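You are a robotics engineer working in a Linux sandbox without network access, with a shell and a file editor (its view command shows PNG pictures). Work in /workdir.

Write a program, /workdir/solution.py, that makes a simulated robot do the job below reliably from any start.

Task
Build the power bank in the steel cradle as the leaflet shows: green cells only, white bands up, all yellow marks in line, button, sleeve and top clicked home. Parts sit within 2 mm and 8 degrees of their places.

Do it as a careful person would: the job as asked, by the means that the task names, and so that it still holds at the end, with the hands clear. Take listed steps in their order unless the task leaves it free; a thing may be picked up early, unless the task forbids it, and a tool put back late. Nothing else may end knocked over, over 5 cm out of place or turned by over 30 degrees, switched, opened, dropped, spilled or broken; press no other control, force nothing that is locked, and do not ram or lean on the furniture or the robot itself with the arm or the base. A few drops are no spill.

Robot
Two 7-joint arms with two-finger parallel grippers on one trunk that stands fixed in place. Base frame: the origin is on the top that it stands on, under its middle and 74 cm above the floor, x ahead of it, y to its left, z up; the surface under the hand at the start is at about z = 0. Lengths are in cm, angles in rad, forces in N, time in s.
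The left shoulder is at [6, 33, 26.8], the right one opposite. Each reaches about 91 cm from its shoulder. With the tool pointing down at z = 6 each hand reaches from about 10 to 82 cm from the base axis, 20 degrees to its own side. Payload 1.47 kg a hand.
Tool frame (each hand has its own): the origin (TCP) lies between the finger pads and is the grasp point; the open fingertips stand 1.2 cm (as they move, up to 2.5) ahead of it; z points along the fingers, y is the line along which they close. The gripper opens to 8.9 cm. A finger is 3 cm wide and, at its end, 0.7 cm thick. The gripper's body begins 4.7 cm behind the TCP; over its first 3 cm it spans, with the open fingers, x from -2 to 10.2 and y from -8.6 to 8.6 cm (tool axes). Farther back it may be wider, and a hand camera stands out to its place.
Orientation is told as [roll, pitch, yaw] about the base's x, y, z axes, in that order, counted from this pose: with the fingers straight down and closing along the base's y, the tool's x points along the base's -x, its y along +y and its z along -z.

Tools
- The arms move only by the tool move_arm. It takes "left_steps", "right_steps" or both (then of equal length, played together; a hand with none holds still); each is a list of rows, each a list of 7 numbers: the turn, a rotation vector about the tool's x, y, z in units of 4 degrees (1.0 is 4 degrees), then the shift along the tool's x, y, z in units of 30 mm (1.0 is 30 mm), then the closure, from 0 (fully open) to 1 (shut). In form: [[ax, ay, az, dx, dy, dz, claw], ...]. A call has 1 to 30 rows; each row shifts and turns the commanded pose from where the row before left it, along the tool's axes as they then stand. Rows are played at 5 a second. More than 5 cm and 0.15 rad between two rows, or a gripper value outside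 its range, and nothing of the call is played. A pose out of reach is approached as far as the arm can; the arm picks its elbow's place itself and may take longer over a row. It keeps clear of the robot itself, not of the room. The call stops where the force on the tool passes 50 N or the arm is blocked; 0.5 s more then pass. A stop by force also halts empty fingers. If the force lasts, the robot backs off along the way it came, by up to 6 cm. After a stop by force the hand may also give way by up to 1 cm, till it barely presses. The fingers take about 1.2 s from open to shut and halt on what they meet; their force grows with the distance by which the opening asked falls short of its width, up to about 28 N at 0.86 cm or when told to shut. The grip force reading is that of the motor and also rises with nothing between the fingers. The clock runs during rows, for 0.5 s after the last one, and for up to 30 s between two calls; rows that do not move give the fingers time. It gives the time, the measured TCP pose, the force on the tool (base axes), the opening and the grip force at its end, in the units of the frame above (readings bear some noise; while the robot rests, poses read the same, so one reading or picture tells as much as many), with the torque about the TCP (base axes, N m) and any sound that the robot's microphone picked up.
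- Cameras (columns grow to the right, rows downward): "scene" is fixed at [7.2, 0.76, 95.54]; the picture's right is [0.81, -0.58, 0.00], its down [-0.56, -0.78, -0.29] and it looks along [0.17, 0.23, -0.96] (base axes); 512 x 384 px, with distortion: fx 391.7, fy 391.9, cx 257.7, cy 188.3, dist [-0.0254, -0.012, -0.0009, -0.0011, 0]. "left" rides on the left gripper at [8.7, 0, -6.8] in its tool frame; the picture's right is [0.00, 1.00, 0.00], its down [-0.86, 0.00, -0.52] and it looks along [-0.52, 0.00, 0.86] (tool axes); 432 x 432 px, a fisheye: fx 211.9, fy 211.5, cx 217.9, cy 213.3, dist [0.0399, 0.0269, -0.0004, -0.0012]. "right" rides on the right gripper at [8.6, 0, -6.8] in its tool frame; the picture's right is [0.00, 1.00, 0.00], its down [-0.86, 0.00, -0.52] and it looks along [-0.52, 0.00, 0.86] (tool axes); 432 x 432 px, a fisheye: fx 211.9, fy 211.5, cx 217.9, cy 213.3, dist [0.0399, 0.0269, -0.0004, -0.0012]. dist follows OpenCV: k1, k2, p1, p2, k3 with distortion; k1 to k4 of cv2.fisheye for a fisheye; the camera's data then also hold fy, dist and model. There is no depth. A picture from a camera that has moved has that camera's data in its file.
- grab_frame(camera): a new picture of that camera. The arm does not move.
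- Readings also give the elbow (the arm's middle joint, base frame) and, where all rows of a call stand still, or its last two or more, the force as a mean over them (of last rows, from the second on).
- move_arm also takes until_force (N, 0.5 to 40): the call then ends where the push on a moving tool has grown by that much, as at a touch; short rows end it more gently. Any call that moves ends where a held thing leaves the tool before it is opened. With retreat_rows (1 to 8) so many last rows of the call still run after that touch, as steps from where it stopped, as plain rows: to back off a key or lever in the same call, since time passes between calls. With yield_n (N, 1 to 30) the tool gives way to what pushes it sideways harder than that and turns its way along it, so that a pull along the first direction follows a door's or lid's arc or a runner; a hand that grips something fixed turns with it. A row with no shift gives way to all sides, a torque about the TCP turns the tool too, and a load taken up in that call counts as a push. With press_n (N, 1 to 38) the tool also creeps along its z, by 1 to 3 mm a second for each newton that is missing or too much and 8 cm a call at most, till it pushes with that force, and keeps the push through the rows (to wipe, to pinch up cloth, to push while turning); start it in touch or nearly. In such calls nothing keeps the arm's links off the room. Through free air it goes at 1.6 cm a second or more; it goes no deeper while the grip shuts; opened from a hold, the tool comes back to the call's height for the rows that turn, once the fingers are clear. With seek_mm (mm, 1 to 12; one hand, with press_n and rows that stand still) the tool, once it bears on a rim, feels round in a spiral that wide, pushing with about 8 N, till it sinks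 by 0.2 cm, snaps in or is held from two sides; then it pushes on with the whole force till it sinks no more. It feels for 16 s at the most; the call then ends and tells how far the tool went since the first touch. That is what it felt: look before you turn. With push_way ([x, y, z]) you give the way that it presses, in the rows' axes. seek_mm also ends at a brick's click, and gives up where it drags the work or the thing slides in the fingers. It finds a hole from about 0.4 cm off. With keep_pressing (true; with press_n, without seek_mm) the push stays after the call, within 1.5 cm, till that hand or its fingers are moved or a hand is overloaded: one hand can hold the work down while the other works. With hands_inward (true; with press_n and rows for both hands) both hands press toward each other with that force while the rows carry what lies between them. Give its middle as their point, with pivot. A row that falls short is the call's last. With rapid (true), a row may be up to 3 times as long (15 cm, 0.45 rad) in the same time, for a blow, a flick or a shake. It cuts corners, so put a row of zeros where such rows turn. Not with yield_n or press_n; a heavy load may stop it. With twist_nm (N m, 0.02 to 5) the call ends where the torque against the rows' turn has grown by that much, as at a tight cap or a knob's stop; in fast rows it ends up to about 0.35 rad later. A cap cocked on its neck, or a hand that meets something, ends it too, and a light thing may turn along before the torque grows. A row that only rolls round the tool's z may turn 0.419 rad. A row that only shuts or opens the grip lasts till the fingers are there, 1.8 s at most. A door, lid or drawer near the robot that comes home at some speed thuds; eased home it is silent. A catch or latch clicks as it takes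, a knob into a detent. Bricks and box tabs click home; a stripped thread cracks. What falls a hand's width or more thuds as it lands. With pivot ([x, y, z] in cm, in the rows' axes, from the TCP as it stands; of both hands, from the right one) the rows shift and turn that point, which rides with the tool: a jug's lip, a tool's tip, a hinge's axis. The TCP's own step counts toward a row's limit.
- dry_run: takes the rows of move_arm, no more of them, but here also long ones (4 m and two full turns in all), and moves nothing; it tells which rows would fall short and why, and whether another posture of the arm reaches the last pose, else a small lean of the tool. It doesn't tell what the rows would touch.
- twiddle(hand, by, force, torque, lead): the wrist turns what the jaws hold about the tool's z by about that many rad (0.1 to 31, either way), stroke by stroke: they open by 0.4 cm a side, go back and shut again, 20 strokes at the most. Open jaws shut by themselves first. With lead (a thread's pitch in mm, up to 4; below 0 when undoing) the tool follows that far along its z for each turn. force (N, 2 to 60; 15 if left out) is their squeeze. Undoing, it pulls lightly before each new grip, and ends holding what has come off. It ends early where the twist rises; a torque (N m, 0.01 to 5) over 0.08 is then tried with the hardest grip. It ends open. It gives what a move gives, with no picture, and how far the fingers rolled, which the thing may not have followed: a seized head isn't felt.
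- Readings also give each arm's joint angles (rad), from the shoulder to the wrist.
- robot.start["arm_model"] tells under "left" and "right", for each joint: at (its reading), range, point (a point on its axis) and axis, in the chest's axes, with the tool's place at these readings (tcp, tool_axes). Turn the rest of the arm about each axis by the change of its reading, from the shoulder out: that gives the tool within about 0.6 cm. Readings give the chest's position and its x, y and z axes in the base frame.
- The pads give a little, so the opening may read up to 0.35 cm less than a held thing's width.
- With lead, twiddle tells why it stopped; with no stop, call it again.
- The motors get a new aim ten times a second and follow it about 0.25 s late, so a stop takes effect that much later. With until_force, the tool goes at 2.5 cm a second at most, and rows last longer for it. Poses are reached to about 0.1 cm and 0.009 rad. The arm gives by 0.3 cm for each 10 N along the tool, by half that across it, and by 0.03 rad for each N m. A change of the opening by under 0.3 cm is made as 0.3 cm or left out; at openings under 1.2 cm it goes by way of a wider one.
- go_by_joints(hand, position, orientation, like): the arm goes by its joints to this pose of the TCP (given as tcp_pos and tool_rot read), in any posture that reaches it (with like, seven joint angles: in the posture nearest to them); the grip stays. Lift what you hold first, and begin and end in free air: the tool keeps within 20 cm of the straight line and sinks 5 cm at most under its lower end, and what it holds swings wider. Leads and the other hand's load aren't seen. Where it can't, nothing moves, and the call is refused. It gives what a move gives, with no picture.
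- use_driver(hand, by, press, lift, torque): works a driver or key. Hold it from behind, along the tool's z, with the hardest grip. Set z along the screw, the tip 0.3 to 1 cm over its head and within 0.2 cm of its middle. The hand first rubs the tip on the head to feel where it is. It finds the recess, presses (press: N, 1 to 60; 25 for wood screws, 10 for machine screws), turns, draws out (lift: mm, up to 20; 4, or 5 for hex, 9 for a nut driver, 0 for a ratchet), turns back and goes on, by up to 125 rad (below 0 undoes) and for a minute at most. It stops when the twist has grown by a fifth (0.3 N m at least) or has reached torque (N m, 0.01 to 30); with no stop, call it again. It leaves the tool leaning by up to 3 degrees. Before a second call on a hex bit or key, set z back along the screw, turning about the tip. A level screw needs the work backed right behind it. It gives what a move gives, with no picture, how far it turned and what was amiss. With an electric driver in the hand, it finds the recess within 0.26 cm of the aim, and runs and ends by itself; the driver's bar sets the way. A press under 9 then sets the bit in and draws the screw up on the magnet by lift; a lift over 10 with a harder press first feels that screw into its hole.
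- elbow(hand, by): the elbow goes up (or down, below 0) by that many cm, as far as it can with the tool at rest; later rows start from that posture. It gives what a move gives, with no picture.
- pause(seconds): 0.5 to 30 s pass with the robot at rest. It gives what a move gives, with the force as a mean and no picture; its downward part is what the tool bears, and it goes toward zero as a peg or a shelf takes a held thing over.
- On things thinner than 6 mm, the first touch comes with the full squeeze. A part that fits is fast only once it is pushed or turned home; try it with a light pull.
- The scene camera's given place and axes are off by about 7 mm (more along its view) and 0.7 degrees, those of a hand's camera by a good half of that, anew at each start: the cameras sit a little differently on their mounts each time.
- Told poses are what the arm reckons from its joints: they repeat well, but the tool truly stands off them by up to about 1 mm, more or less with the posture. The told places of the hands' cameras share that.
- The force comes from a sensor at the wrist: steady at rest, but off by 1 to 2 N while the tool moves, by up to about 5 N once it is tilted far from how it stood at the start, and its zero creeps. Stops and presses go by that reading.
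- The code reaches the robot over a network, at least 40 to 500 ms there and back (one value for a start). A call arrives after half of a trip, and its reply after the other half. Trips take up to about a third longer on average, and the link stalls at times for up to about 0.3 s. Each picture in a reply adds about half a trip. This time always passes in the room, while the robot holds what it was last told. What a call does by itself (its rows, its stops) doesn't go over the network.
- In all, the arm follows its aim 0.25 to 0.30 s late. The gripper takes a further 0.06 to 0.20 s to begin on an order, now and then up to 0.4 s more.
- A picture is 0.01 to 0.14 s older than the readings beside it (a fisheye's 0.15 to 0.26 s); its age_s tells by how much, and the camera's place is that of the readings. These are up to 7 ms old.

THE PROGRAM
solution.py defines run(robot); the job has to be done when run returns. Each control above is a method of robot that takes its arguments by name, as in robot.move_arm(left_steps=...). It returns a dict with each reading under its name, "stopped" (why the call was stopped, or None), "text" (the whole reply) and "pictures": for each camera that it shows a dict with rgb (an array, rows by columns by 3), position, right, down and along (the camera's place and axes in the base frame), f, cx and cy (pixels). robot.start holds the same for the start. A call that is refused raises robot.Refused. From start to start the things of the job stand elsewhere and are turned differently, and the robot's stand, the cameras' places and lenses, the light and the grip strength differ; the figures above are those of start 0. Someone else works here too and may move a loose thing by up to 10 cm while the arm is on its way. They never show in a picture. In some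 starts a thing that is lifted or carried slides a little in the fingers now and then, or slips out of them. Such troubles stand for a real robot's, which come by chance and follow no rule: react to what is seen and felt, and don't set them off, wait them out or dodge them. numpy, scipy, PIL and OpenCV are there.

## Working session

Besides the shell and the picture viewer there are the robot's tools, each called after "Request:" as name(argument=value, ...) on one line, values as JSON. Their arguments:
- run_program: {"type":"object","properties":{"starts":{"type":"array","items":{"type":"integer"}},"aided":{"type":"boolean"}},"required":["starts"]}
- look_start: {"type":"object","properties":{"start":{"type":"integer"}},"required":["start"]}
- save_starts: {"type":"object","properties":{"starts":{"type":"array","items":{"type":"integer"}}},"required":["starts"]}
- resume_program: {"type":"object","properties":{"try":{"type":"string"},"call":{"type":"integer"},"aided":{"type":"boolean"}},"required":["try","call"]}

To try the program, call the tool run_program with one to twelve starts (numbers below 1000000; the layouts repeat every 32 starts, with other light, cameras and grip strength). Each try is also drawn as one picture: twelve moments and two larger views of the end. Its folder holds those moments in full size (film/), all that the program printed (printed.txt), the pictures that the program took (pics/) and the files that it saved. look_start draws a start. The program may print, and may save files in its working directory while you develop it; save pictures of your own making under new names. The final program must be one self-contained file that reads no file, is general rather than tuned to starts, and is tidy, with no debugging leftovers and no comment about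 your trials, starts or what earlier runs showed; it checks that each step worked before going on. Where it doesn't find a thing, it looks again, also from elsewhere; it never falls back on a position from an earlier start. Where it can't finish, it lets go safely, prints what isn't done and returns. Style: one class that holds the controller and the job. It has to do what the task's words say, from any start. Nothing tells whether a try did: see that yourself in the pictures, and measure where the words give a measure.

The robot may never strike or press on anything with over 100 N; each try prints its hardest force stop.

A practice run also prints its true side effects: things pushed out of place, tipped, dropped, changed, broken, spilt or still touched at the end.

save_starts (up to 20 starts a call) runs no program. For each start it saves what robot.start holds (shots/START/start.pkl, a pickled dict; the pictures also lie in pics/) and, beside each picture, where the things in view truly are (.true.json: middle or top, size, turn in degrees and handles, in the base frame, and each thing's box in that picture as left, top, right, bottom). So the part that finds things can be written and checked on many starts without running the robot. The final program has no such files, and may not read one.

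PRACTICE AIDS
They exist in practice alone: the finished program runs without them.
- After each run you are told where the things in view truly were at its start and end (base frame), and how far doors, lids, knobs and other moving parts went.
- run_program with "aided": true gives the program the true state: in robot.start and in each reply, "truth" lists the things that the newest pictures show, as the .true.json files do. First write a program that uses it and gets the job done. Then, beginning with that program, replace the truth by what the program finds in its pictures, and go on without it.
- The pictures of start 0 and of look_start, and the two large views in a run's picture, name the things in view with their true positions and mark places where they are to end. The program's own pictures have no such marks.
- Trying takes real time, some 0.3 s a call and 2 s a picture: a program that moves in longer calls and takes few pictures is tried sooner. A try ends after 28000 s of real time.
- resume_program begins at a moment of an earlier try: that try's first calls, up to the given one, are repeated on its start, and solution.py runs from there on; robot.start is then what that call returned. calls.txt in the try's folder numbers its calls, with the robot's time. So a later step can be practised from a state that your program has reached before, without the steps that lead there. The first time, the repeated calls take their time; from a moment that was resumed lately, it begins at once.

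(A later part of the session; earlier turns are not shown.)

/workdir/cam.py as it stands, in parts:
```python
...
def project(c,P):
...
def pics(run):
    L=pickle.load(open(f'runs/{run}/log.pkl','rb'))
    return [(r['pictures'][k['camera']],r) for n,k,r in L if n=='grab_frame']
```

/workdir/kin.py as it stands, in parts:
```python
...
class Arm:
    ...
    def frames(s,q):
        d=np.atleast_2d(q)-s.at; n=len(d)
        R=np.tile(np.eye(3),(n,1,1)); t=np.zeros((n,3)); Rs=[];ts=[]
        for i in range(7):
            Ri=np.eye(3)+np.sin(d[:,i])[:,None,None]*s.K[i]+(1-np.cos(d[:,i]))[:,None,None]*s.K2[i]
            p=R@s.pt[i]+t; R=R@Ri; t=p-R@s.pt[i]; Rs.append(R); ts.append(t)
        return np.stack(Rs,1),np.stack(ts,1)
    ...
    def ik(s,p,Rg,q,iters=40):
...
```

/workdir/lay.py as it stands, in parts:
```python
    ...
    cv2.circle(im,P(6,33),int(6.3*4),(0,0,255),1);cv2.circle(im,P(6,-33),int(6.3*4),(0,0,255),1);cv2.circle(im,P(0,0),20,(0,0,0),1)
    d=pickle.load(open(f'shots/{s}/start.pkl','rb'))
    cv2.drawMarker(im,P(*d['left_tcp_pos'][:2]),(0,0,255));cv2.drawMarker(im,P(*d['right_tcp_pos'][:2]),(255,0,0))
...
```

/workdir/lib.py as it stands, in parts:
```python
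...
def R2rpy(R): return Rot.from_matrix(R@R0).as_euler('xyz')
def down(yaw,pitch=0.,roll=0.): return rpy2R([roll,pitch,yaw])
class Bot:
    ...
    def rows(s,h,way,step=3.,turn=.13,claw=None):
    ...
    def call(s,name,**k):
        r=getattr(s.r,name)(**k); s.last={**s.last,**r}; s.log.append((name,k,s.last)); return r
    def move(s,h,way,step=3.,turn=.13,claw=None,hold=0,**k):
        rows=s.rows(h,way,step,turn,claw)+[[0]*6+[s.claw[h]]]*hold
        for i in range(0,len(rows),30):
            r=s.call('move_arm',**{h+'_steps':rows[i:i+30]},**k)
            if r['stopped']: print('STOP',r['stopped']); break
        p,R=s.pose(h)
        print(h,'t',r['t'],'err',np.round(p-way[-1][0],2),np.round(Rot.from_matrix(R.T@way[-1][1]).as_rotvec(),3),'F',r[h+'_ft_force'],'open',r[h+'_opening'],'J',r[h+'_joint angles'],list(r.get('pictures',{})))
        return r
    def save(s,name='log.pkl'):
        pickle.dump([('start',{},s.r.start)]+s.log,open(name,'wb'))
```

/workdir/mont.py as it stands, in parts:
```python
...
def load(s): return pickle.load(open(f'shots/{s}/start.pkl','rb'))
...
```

View /workdir/v/a.png

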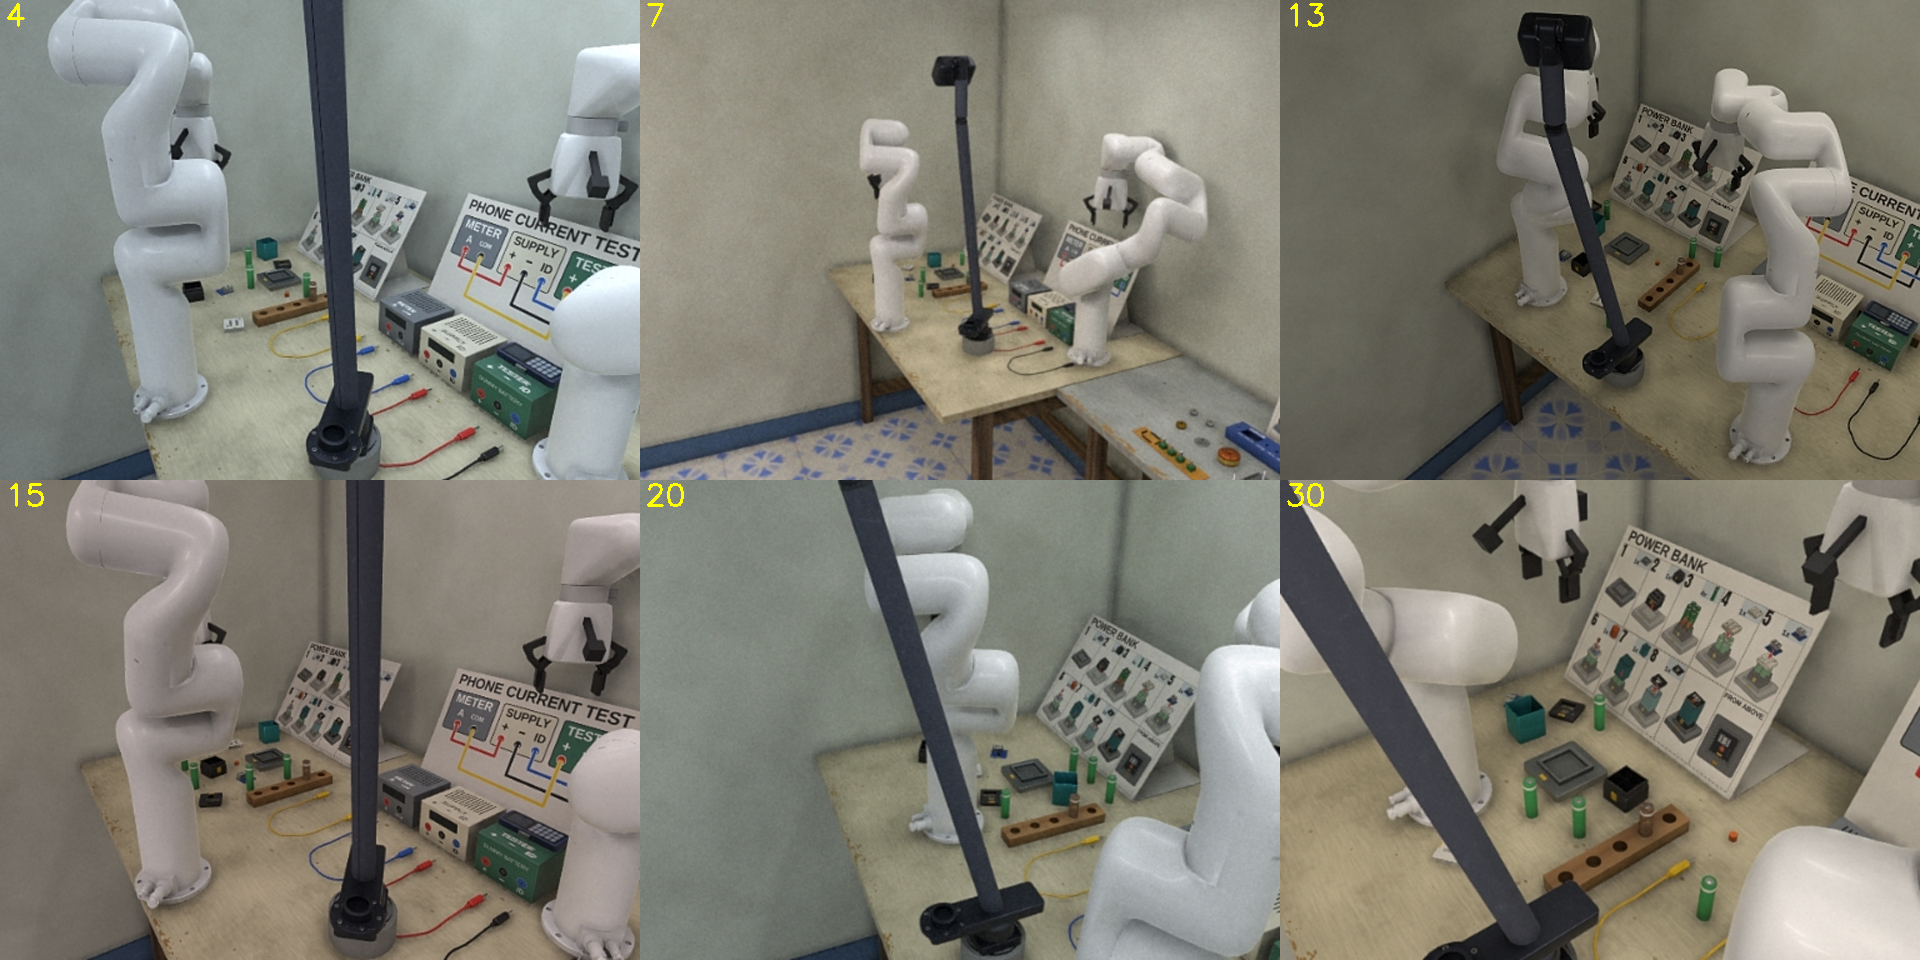

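```bash
cd /workdir; cat lib.py kin.py > solution.py; cat >> solution.py <<'EOF'
def run(robot):
    np.set_printoptions(precision=2,suppress=True,linewidth=200)
    b=Bot(robot); A=Arm(robot.start,'left')
    r=b.move('right',[((35,-20,34),down(0))])
    def gbj(p,R,like=None):
        k={} if like is None else {'like':[float(x) for x in like]}
        t=b.last['t']
        try:
            r=b.call('go_by_joints',hand='left',position=[float(x) for x in p],orientation=[float(x) for x in R2rpy(R)],**k)
            print('GBJ',p,'dt',round(r['t']-t,1),r['stopped'],r['left_tcp_pos'],r['left_tool_rot'],'J',r['left_joint angles'],'like',like,[l for l in r['text'].split('\n') if not l.startswith(('left_','right_','t:','chest'))])
        except robot.Refused as e: print('REFUSED',p,e)
    q0=np.array(b.last['left_joint angles'])
    for dj in (0,0.5,1.0):
        q,ok=A.ik(np.array([36,27,20]),down(0),[q0+np.array([-dj,0,dj,0,0,0,0])]); gbj((36,27,20),down(0),q[0])
    gbj((36,27,20),down(0),q0)
    # fingertip height for several openings
    for c in (0,0.2,0.4,0.5,0.6,0.8,0.87,1.0):
        b.move('left',[((40,38,4),down(0))],claw=c,hold=6)
        r=b.move('left',[((40,38,0),down(0))],step=0.15,until_force=3)
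        r=b.call('pause',seconds=0.5); print('TOUCH',c,r['left_opening'],r['left_tcp_pos'],r['left_ft_force'],r['left_grip_force'])
        b.move('left',[((40,38,4),down(0))])
    b.move('left',[((36,30,20),down(0))])
    def dry(p,R):
        r=robot.dry_run(left_steps=b.rows('left',[(p,R)],step=50,turn=3)); print('DRY',p,r['text'])
    for rr in (8,10,12,14,16,18,20):
        for yaw in (1.57,3.14):
            dry((6+rr,33,2),down(yaw))
    dry((30,70,10),down(0)); dry((60,27,5),down(0));dry((36,30,-5),down(0))
    gbj((60,27,5),down(0),q0)
    gbj((36,30,20),down(0),q0)
    gbj((30,62,15),down(0),q0)
    b.save()
EOF
```

```text
(no output)
```

Request:
run_program(starts=[0])

```text
start 0: the program ran to its end; ended at 102 s after 58 calls; force stops 2, the hardest at 86 N; side effects: none; picture: runs/005_start0/film.png
truly, at the start (base frame, cm): black cell shell middle [23.2, 45.0, 1.8], turned 160.0 degrees; green cell middle [31.9, 18.5, 3.3], turned -103.0 degrees; green cell middle [12.8, 8.4, 3.3], turned 173.0 degrees; green cell middle [45.5, 5.2, 3.3], turned 73.0 degrees; green cell middle [21.5, 20.6, 3.3], turned -174.0 degrees; white contact cap middle [26.5, 16.5, 0.8], turned -95.0 degrees; blue charge board middle [21.5, 30.0, 0.8], turned -176.0 degrees; orange button middle [34.1, 44.2, 0.6], turned -165.0 degrees; teal sleeve middle [14.5, 20.6, 2.7], turned 66.0 degrees; black top cap middle [41.9, 23.6, 0.6], turned -91.0 degrees; rusty cell middle [33.4, 9.0, 3.8], turned -90.0 degrees; steel cradle middle [32.6, 27.0, 1.2], turned -90.0 degrees; yellow test plug middle [34.1, 2.6, 0.6], turned -90.0 degrees; wooden cell stand middle [29.1, 9.0, 1.1], turned -90.0 degrees; bench meter middle [46.1, -13.5, 4.0],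 turned -90.0 degrees; yellow test plug middle [34.1, -8.6, 0.6], turned -90.0 degrees
truly, at the end (base frame, cm): black cell shell middle [23.2, 45.0, 1.8], turned 160.0 degrees; green cell middle [31.9, 18.5, 3.3], turned -103.0 degrees; green cell middle [12.8, 8.4, 3.3], turned 173.0 degrees; green cell middle [45.5, 5.2, 3.3], turned 73.0 degrees; green cell middle [21.5, 20.6, 3.3], turned -174.0 degrees; white contact cap middle [26.5, 16.5, 0.8], turned -95.0 degrees; blue charge board middle [21.5, 30.0, 0.8], turned -176.0 degrees; orange button middle [34.1, 44.2, 0.6], turned -165.0 degrees; teal sleeve middle [14.5, 20.6, 2.7], turned 66.0 degrees; black top cap middle [41.9, 23.6, 0.6], turned -91.0 degrees; steel cradle middle [32.6, 27.0, 1.2], turned -90.0 degrees; bench meter middle [46.1, -13.5, 4.0], turned -90.0 degrees; bench supply middle [46.1, -27.0, 4.0], turned -90.0 degrees; blue test plug middle [34.1, -24.6, 0.6], turned -90.0 degrees; blue test plug middle [34.1, -13.4, 0.6], turned -90.0 degrees; red test plug middle [34.1, -29.4, 0.6], turned -90.0 degrees
he arm reaches the last pose)
DRY (20, 33, 2) left hand would fall short: row 2 (row 2: joint 2, 4 at its end (1 is at the shoulder); short by 4.2 cm and 0.524 rad; another posture of the arm reaches the last pose)
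DRY (22, 33, 2) left hand would fall short: row 1 (row 1: the arm would meet the robot's body; short by 14.3 cm and 0.96 rad; another posture of the arm reaches the last pose)
DRY (22, 33, 2) left hand would fall short: row 2 (row 2: the arm would meet the robot's body; short by 3.8 cm and 0.524 rad; another posture of the arm reaches the last pose)
DRY (24, 33, 2) left hand would fall short: row 1 (row 1: the arm would meet the robot's body; short by 13.4 cm and 0.96 rad; another posture of the arm reaches the last pose)
DRY (24, 33, 2) left hand would fall short: row 2 (row 2: the arm would meet the robot's body; short by 2.4 cm and 0.332 rad; another posture of the arm reaches the last pose)
DRY (26, 33, 2) left hand would fall short: row 1 (row 1: the arm would meet the robot's body; short by 12.5 cm and 0.942 rad; another posture of the arm reaches the last pose)
DRY (26, 33, 2) every row is in reach
DRY (30, 70, 10) every row is in reach
DRY (60, 27, 5) every row is in reach
DRY (36, 30, -5) every row is in reach
GBJ (60, 27, 5) dt 11.4 stopped (left hand): the force on the tool passed its limit at 54 N (the readings are from after the stop); the commanded pose is now the measured one [56.58, 24.49, 16.01] [0.078, -0.108, 0.0] J [-1.731, -1.398, 1.347, 1.972, 1.318, 1.571, 2.548] like [-0.86 -1.    0.36  2.43  0.3   1.68  2.51] ['stops so far: 1, the hardest at 54 N', 'stopped (left hand): the force on the tool passed its limit at 54 N (the readings are from after the stop); the commanded pose is now the measured one']
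GBJ (36, 30, 20) dt 2.5 None [35.99, 29.98, 19.97] [-0.002, 0.0, 0.003] J [-0.831, -0.826, 0.799, 2.599, 0.592, 1.251, 2.714] like [-0.86 -1.    0.36  2.43  0.3   1.68  2.51] ['stops so far: 1, the hardest at 54 N']
GBJ (30, 62, 15) dt 1.9 stopped (left hand): the force on the tool passed its limit at 86 N (the readings are from after the stop); the commanded pose is now the measured one [36.14, 49.66, 18.4] [-0.009, 0.004, -0.007] J [-1.175, -0.456, 0.627, 2.527, 0.312, 1.023, 2.367] like [-0.86 -1.    0.36  2.43  0.3   1.68  2.51] ['stops so far: 2, the hardest at 86 N', 'stopped (left hand): the force on the tool passed its limit at 86 N (the readings are from after the stop); the commanded pose is now the measured one']
```

```bash
cd /workdir; grep -E "^(GBJ|TOUCH|DRY|REF)" runs/005_start0/printed.txt | cut -c1-260 | head -22
```

```text
GBJ (36, 27, 20) dt 1.9 None [36.0, 27.01, 19.96] [0.002, 0.002, 0.002] J [-0.826, -0.876, 0.867, 2.578, 0.653, 1.292, 2.756] like [-0.84 -0.89  0.87  2.58  0.67  1.3   2.74] []
GBJ (36, 27, 20) dt 1.7 None [36.04, 26.98, 19.96] [0.0, -0.002, 0.001] J [-1.038, -1.098, 0.97, 2.55, 0.831, 1.471, 2.585] like [-1.06 -1.13  0.98  2.55  0.85  1.5   2.56] []
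GBJ (36, 27, 20) dt 1.4 None [36.01, 26.99, 19.98] [0.0, 0.0, 0.0] J [-1.082, -1.154, 0.983, 2.543, 0.866, 1.52, 2.548] like [-1.11 -1.19  0.99  2.54  0.89  1.56  2.52] []
GBJ (36, 27, 20) dt 1.6 None [35.97, 26.99, 20.03] [-0.002, 0.002, 0.002] J [-0.792, -0.848, 0.841, 2.581, 0.627, 1.274, 2.779] like [-0.86 -1.    0.36  2.43  0.3   1.68  2.51] []
TOUCH 0 8.88 [40.14, 38.05, 1.27] [-0.2, -0.1, 0.6] 0.4
TOUCH 0.2 7.08 [40.05, 37.96, 1.89] [0.3, -0.4, 0.8] 0.0
TOUCH 0.4 5.29 [40.02, 37.97, 2.31] [0.3, 0.5, 0.4] 0.0
TOUCH 0.5 4.48 [40.09, 37.91, 2.41] [0.4, -0.3, 0.7] 0.1
TOUCH 0.6 3.61 [39.94, 38.0, 2.51] [0.5, 0.2, 0.2] 0.0
TOUCH 0.8 1.79 [40.0, 38.05, 2.56] [0.4, 0.4, 0.2] 0.0
TOUCH 0.87 1.2 [40.06, 38.02, 2.58] [0.1, 0.4, 0.1] 0.1
TOUCH 1.0 0.0 [40.05, 38.07, 2.5] [0.0, 0.4, -0.2] 23.1
DRY (14, 33, 2) left hand would fall short: row 1 (row 1: the arm would meet the robot's body; short by 17.5 cm and 0.96 rad; no clear posture reaches the last pose from here)
DRY (14, 33, 2) left hand would fall short: row 2 (row 2: joint 2, 4 at its end (1 is at the shoulder); short by 9.5 cm and 1.03 rad; no clear posture reaches the last pose from here)
DRY (16, 33, 2) left hand would fall short: row 1 (row 1: the arm would meet the robot's body; short by 16.9 cm and 0.977 rad; no clear posture reaches the last pose from here)
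DRY (16, 33, 2) left hand would fall short: row 2 (row 2: joint 2, 4 at its end (1 is at the shoulder); short by 7.8 cm and 0.89 rad; no clear posture reaches the last pose from here; it does with the tool turned by [-0.367, 0.367, 0.0] rad about the base axes
DRY (18, 33, 2) left hand would fall short: row 1 (row 1: the arm would meet the robot's body; short by 16.0 cm and 0.977 rad; no clear posture reaches the last pose from here; it does with the tool turned by [-0.367, 0.367, 0.0] rad about the base axes)
DRY (18, 33, 2) left hand would fall short: row 2 (row 2: joint 2, 4 at its end (1 is at the shoulder); short by 6.0 cm and 0.716 rad; no clear posture reaches the last pose from here; it does with the tool turned by [-0.192, 0.192, 0.0] rad about the base axe
DRY (20, 33, 2) left hand would fall short: row 1 (row 1: the arm would meet the robot's body; short by 15.1 cm and 0.977 rad; another posture of the arm reaches the last pose)
DRY (20, 33, 2) left hand would fall short: row 2 (row 2: joint 2, 4 at its end (1 is at the shoulder); short by 4.2 cm and 0.524 rad; another posture of the arm reaches the last pose)
DRY (22, 33, 2) left hand would fall short: row 1 (row 1: the arm would meet the robot's body; short by 14.3 cm and 0.96 rad; another posture of the arm reaches the last pose)
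DRY (22, 33, 2) left hand would fall short: row 2 (row 2: the arm would meet the robot's body; short by 3.8 cm and 0.524 rad; another posture of the arm reaches the last pose)
```

```bash
cd /workdir; cat > body.py <<'EOF'
import numpy as np
# link, from, to, radius; upright zero posture, origin under the shoulder
CAPS=[(0,(0,0,0),(0,0,15),4.8),
 (1,(0,0,18),(0,0,18.1),4.8),(1,(0,-2,20),(0,-6.5,21),4.6),(1,(0,-6.5,21),(0,-6.5,26.8),4.6),
 (2,(0,-3,26.8),(0,6,26.8),4.8),(2,(0,6,26.8),(0,5,36),4.2),(2,(0,5,36),(0,0,42),4.5),
 (3,(0,0,44),(0,0,47),4.4),(3,(1,-2,48),(5.25,-5,56.1),4.4),
 (4,(5.25,-4,56.1),(5.25,5,56.1),4.4),(4,(5.25,5,56.1),(-2.5,3,64),4.0),(4,(-2.5,3,64),(-2.5,0,70),4.0),
 (5,(-2.5,0,72),(-2.5,0,77),4.0),(5,(-2.5,0,77),(-2.5,6,85),3.4),(5,(-2.5,6,85),(-2.5,6,90.4),3.4),
 (6,(-2.5,3,90.4),(-2.5,-3,90.4),4.0),(6,(-10.1,0,88),(-10.1,0,98),4.0)]
EOF
cat > ov.py <<'EOF'
import pickle,cv2,numpy as np
from kin import *; from cam import *; from body import CAPS
def spheres(a,q):
    R0_,t0=a.frames(np.zeros(7)); R,t=a.frames(np.array(q)); base=a.pt[0]*[1,1,0]; out=[]
    for l,p,p2,r in CAPS:
        for u in np.linspace(0,1,max(2,int(np.linalg.norm(np.subtract(p,p2))/2.5)+1)):
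            P=base+np.array(p)*(1-u)+np.array(p2)*u
            if l: P=R[0,l-1]@(R0_[0,l-1].T@(P-t0[0,l-1]))+t[0,l-1]
            out.append((P,r,l))
    return out
cols=[(255,0,0),(0,200,0),(0,0,255),(255,128,0),(255,0,255),(0,200,200),(120,60,0)]
ims=[]
for s,box in ((4,(0,0,250,384)),(15,(0,0,250,384)),(20,(80,0,330,384)),(13,(130,20,380,384)),(13,(270,20,512,384)),(3,(0,0,250,384)),(10,(220,100,512,384)),(11,(250,100,512,384))):
    d=pickle.load(open(f'shots/{s}/start.pkl','rb')); c=d['pictures']['scene']; k=2
    im=cv2.resize(c['rgb'],None,fx=k,fy=k,interpolation=cv2.INTER_CUBIC)
    for h in ('left','right'):
        S=spheres(Arm(d,h),d[h+'_joint angles'])
        for l in range(7):
            m=np.zeros(im.shape[:2],np.uint8)
            for P,r,ll in S:
                z=(P-c['position'])@c['along']
                if ll==l and z>10: cv2.circle(m,tuple(int(x) for x in project(c,P)*k),int(r*c['f']/z*k),1,-1)
            cv2.drawContours(im,cv2.findContours(m,cv2.RETR_EXTERNAL,cv2.CHAIN_APPROX_NONE)[0],-1,cols[l],1)
    im=im[box[1]*k:box[3]*k,box[0]*k:box[2]*k]; o=np.zeros((768,500,3),np.uint8); o[:im.shape[0],:min(500,im.shape[1])]=im[:,:500]; ims.append(o)
cv2.imwrite('v/a.png',np.vstack([np.hstack(ims[:4]),np.hstack(ims[4:])])[...,::-1])
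EOF
python3 ov.py
```

```text
(no output)
```

View /workdir/v/a.png

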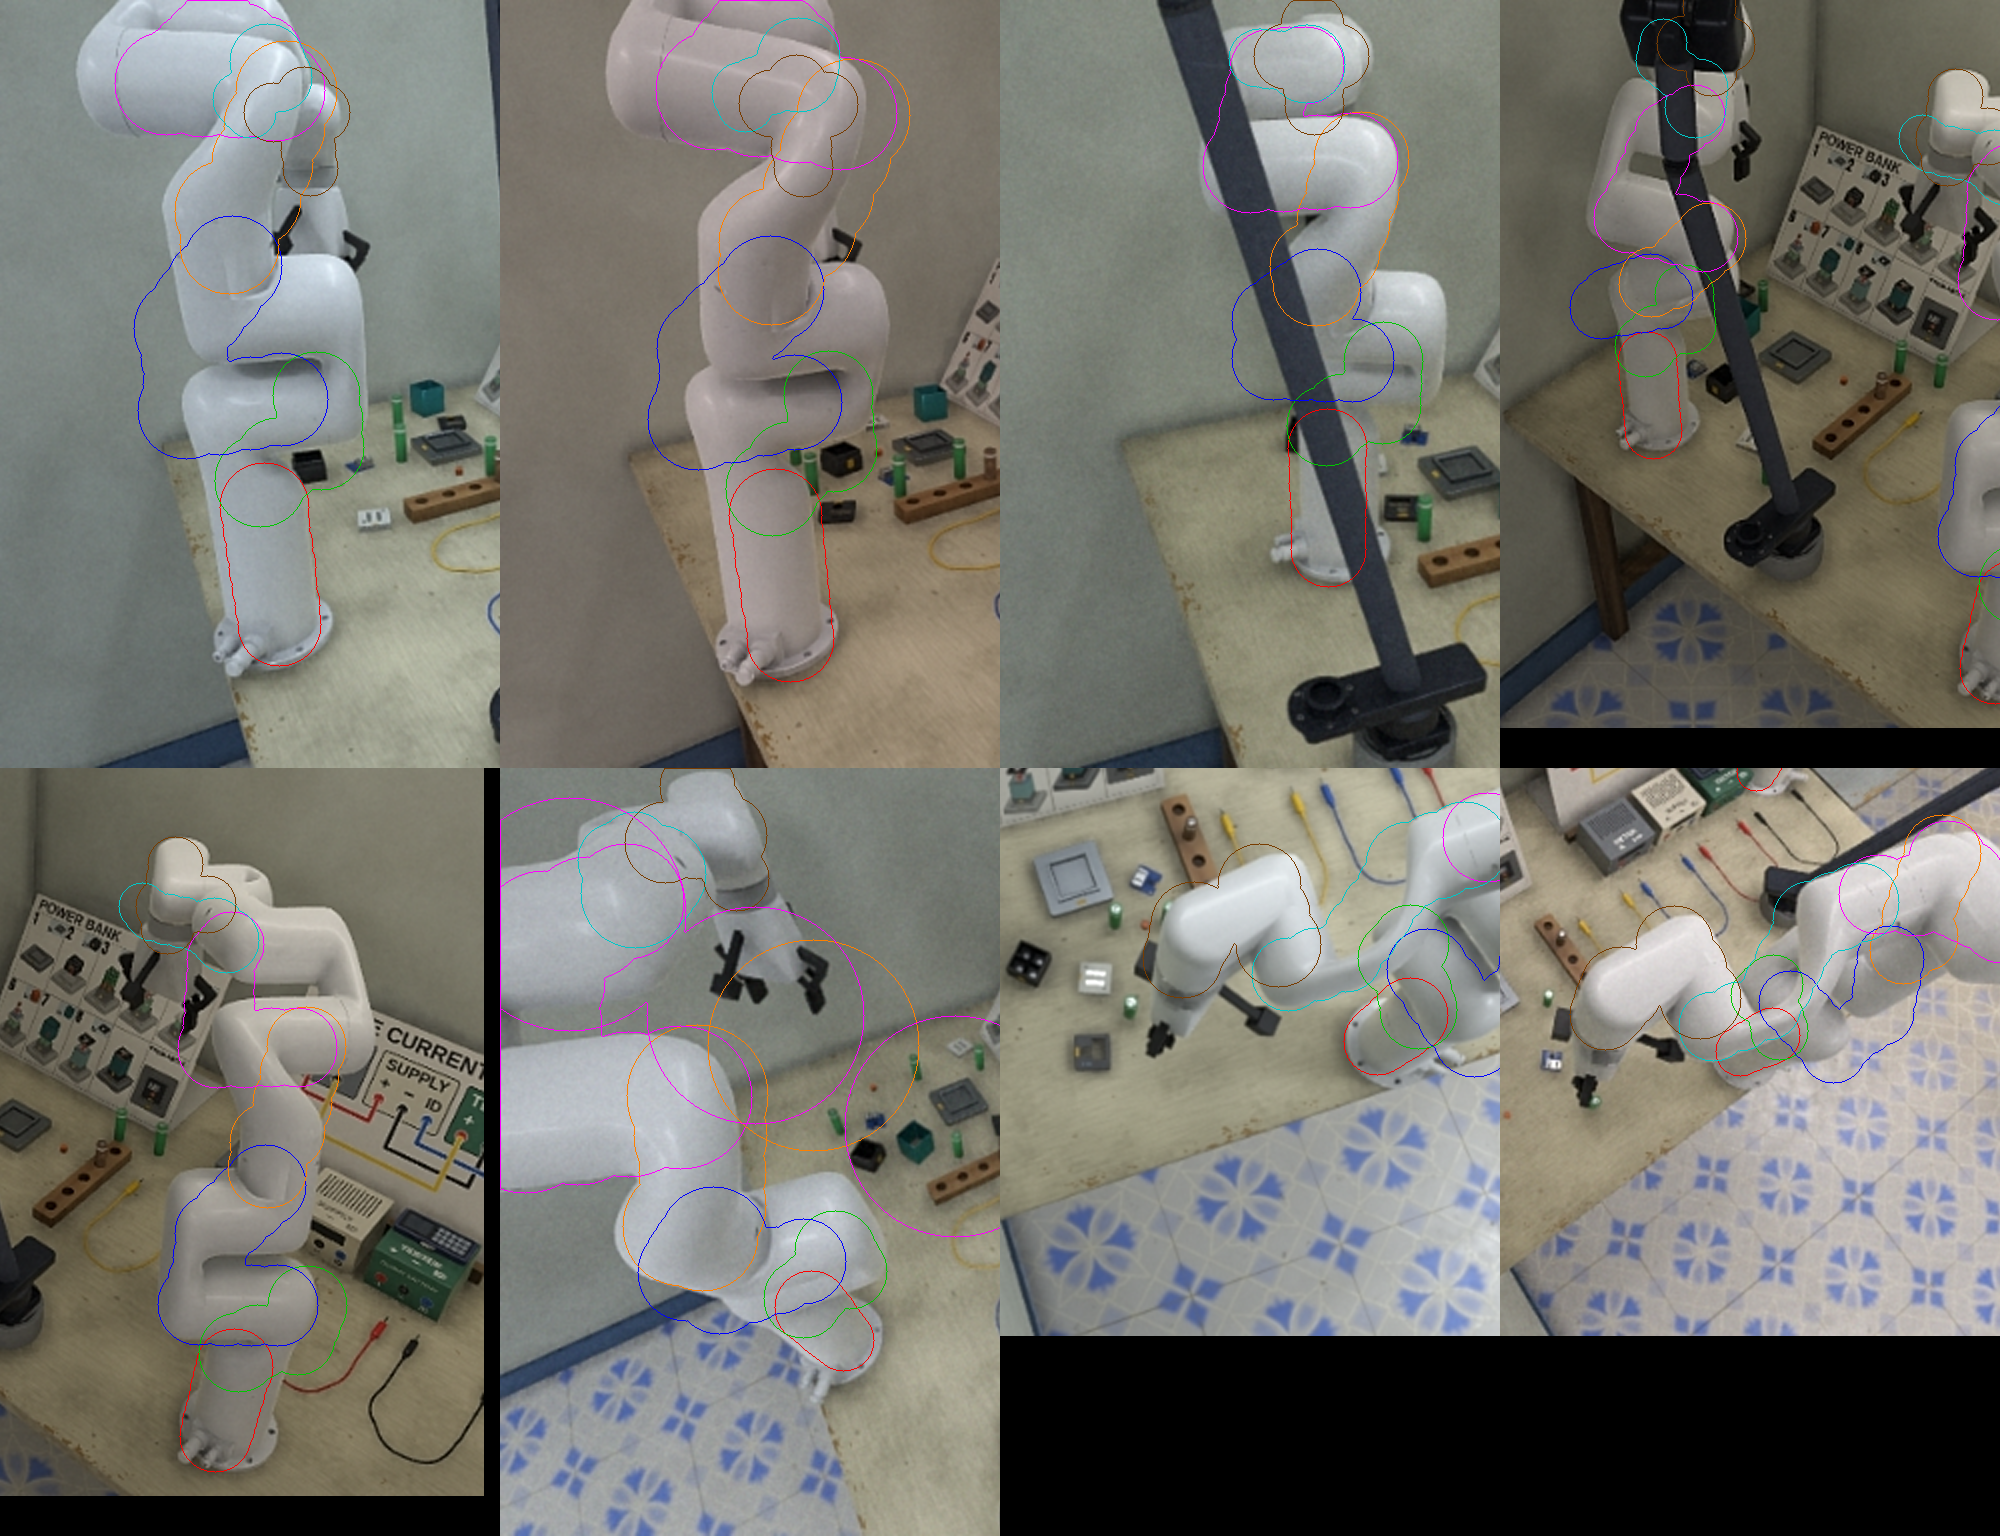

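```bash
cd /workdir; cat > body.py <<'EOF'
import numpy as np
CAPS=[(0,(0,0,0),(0,0,26.8),4.8),
 (1,(0,0,26.8),(0,-6,26.8),4.7),
 (2,(0,-8.3,26.8),(0,-8.3,36.5),4.4),(2,(0,-8.3,36.5),(0,0,36.5),4.5),(2,(0,0,36.5),(0,0,44),4.5),
 (3,(0,0,45),(5.25,-2,56.1),4.3),(3,(5.25,-2,56.1),(5.25,5,56.1),4.2),
 (4,(5.25,8,56.1),(-2.5,8,64),4.0),(4,(-2.5,8,64),(-2.5,0,64),4.0),(4,(-2.5,0,64),(-2.5,0,71),4.0),
 (5,(-2.5,0,72),(-2.5,0,76),3.9),(5,(-2.5,0,76),(-2.5,6.5,85),3.0),(5,(-2.5,7,85),(-2.5,7,90.4),3.4),
 (6,(-2.5,5,90.4),(-2.5,-1.5,90.4),3.9),(6,(-2.5,-1.5,90.4),(-10.1,0,88.5),3.9),(6,(-10.1,0,88.5),(-10.1,0,98),3.9)]
EOF
sed -i 's/P=base+np.array(p)\*(1-u)+np.array(p2)\*u/P=base+(np.array(p)*(1-u)+np.array(p2)*u)*[1,np.sign(base[1]),1]/; s/(3,(0,0,250,384))/(1,(100,50,350,384))/' ov.py; python3 ov.py
```

```text
(no output)
```

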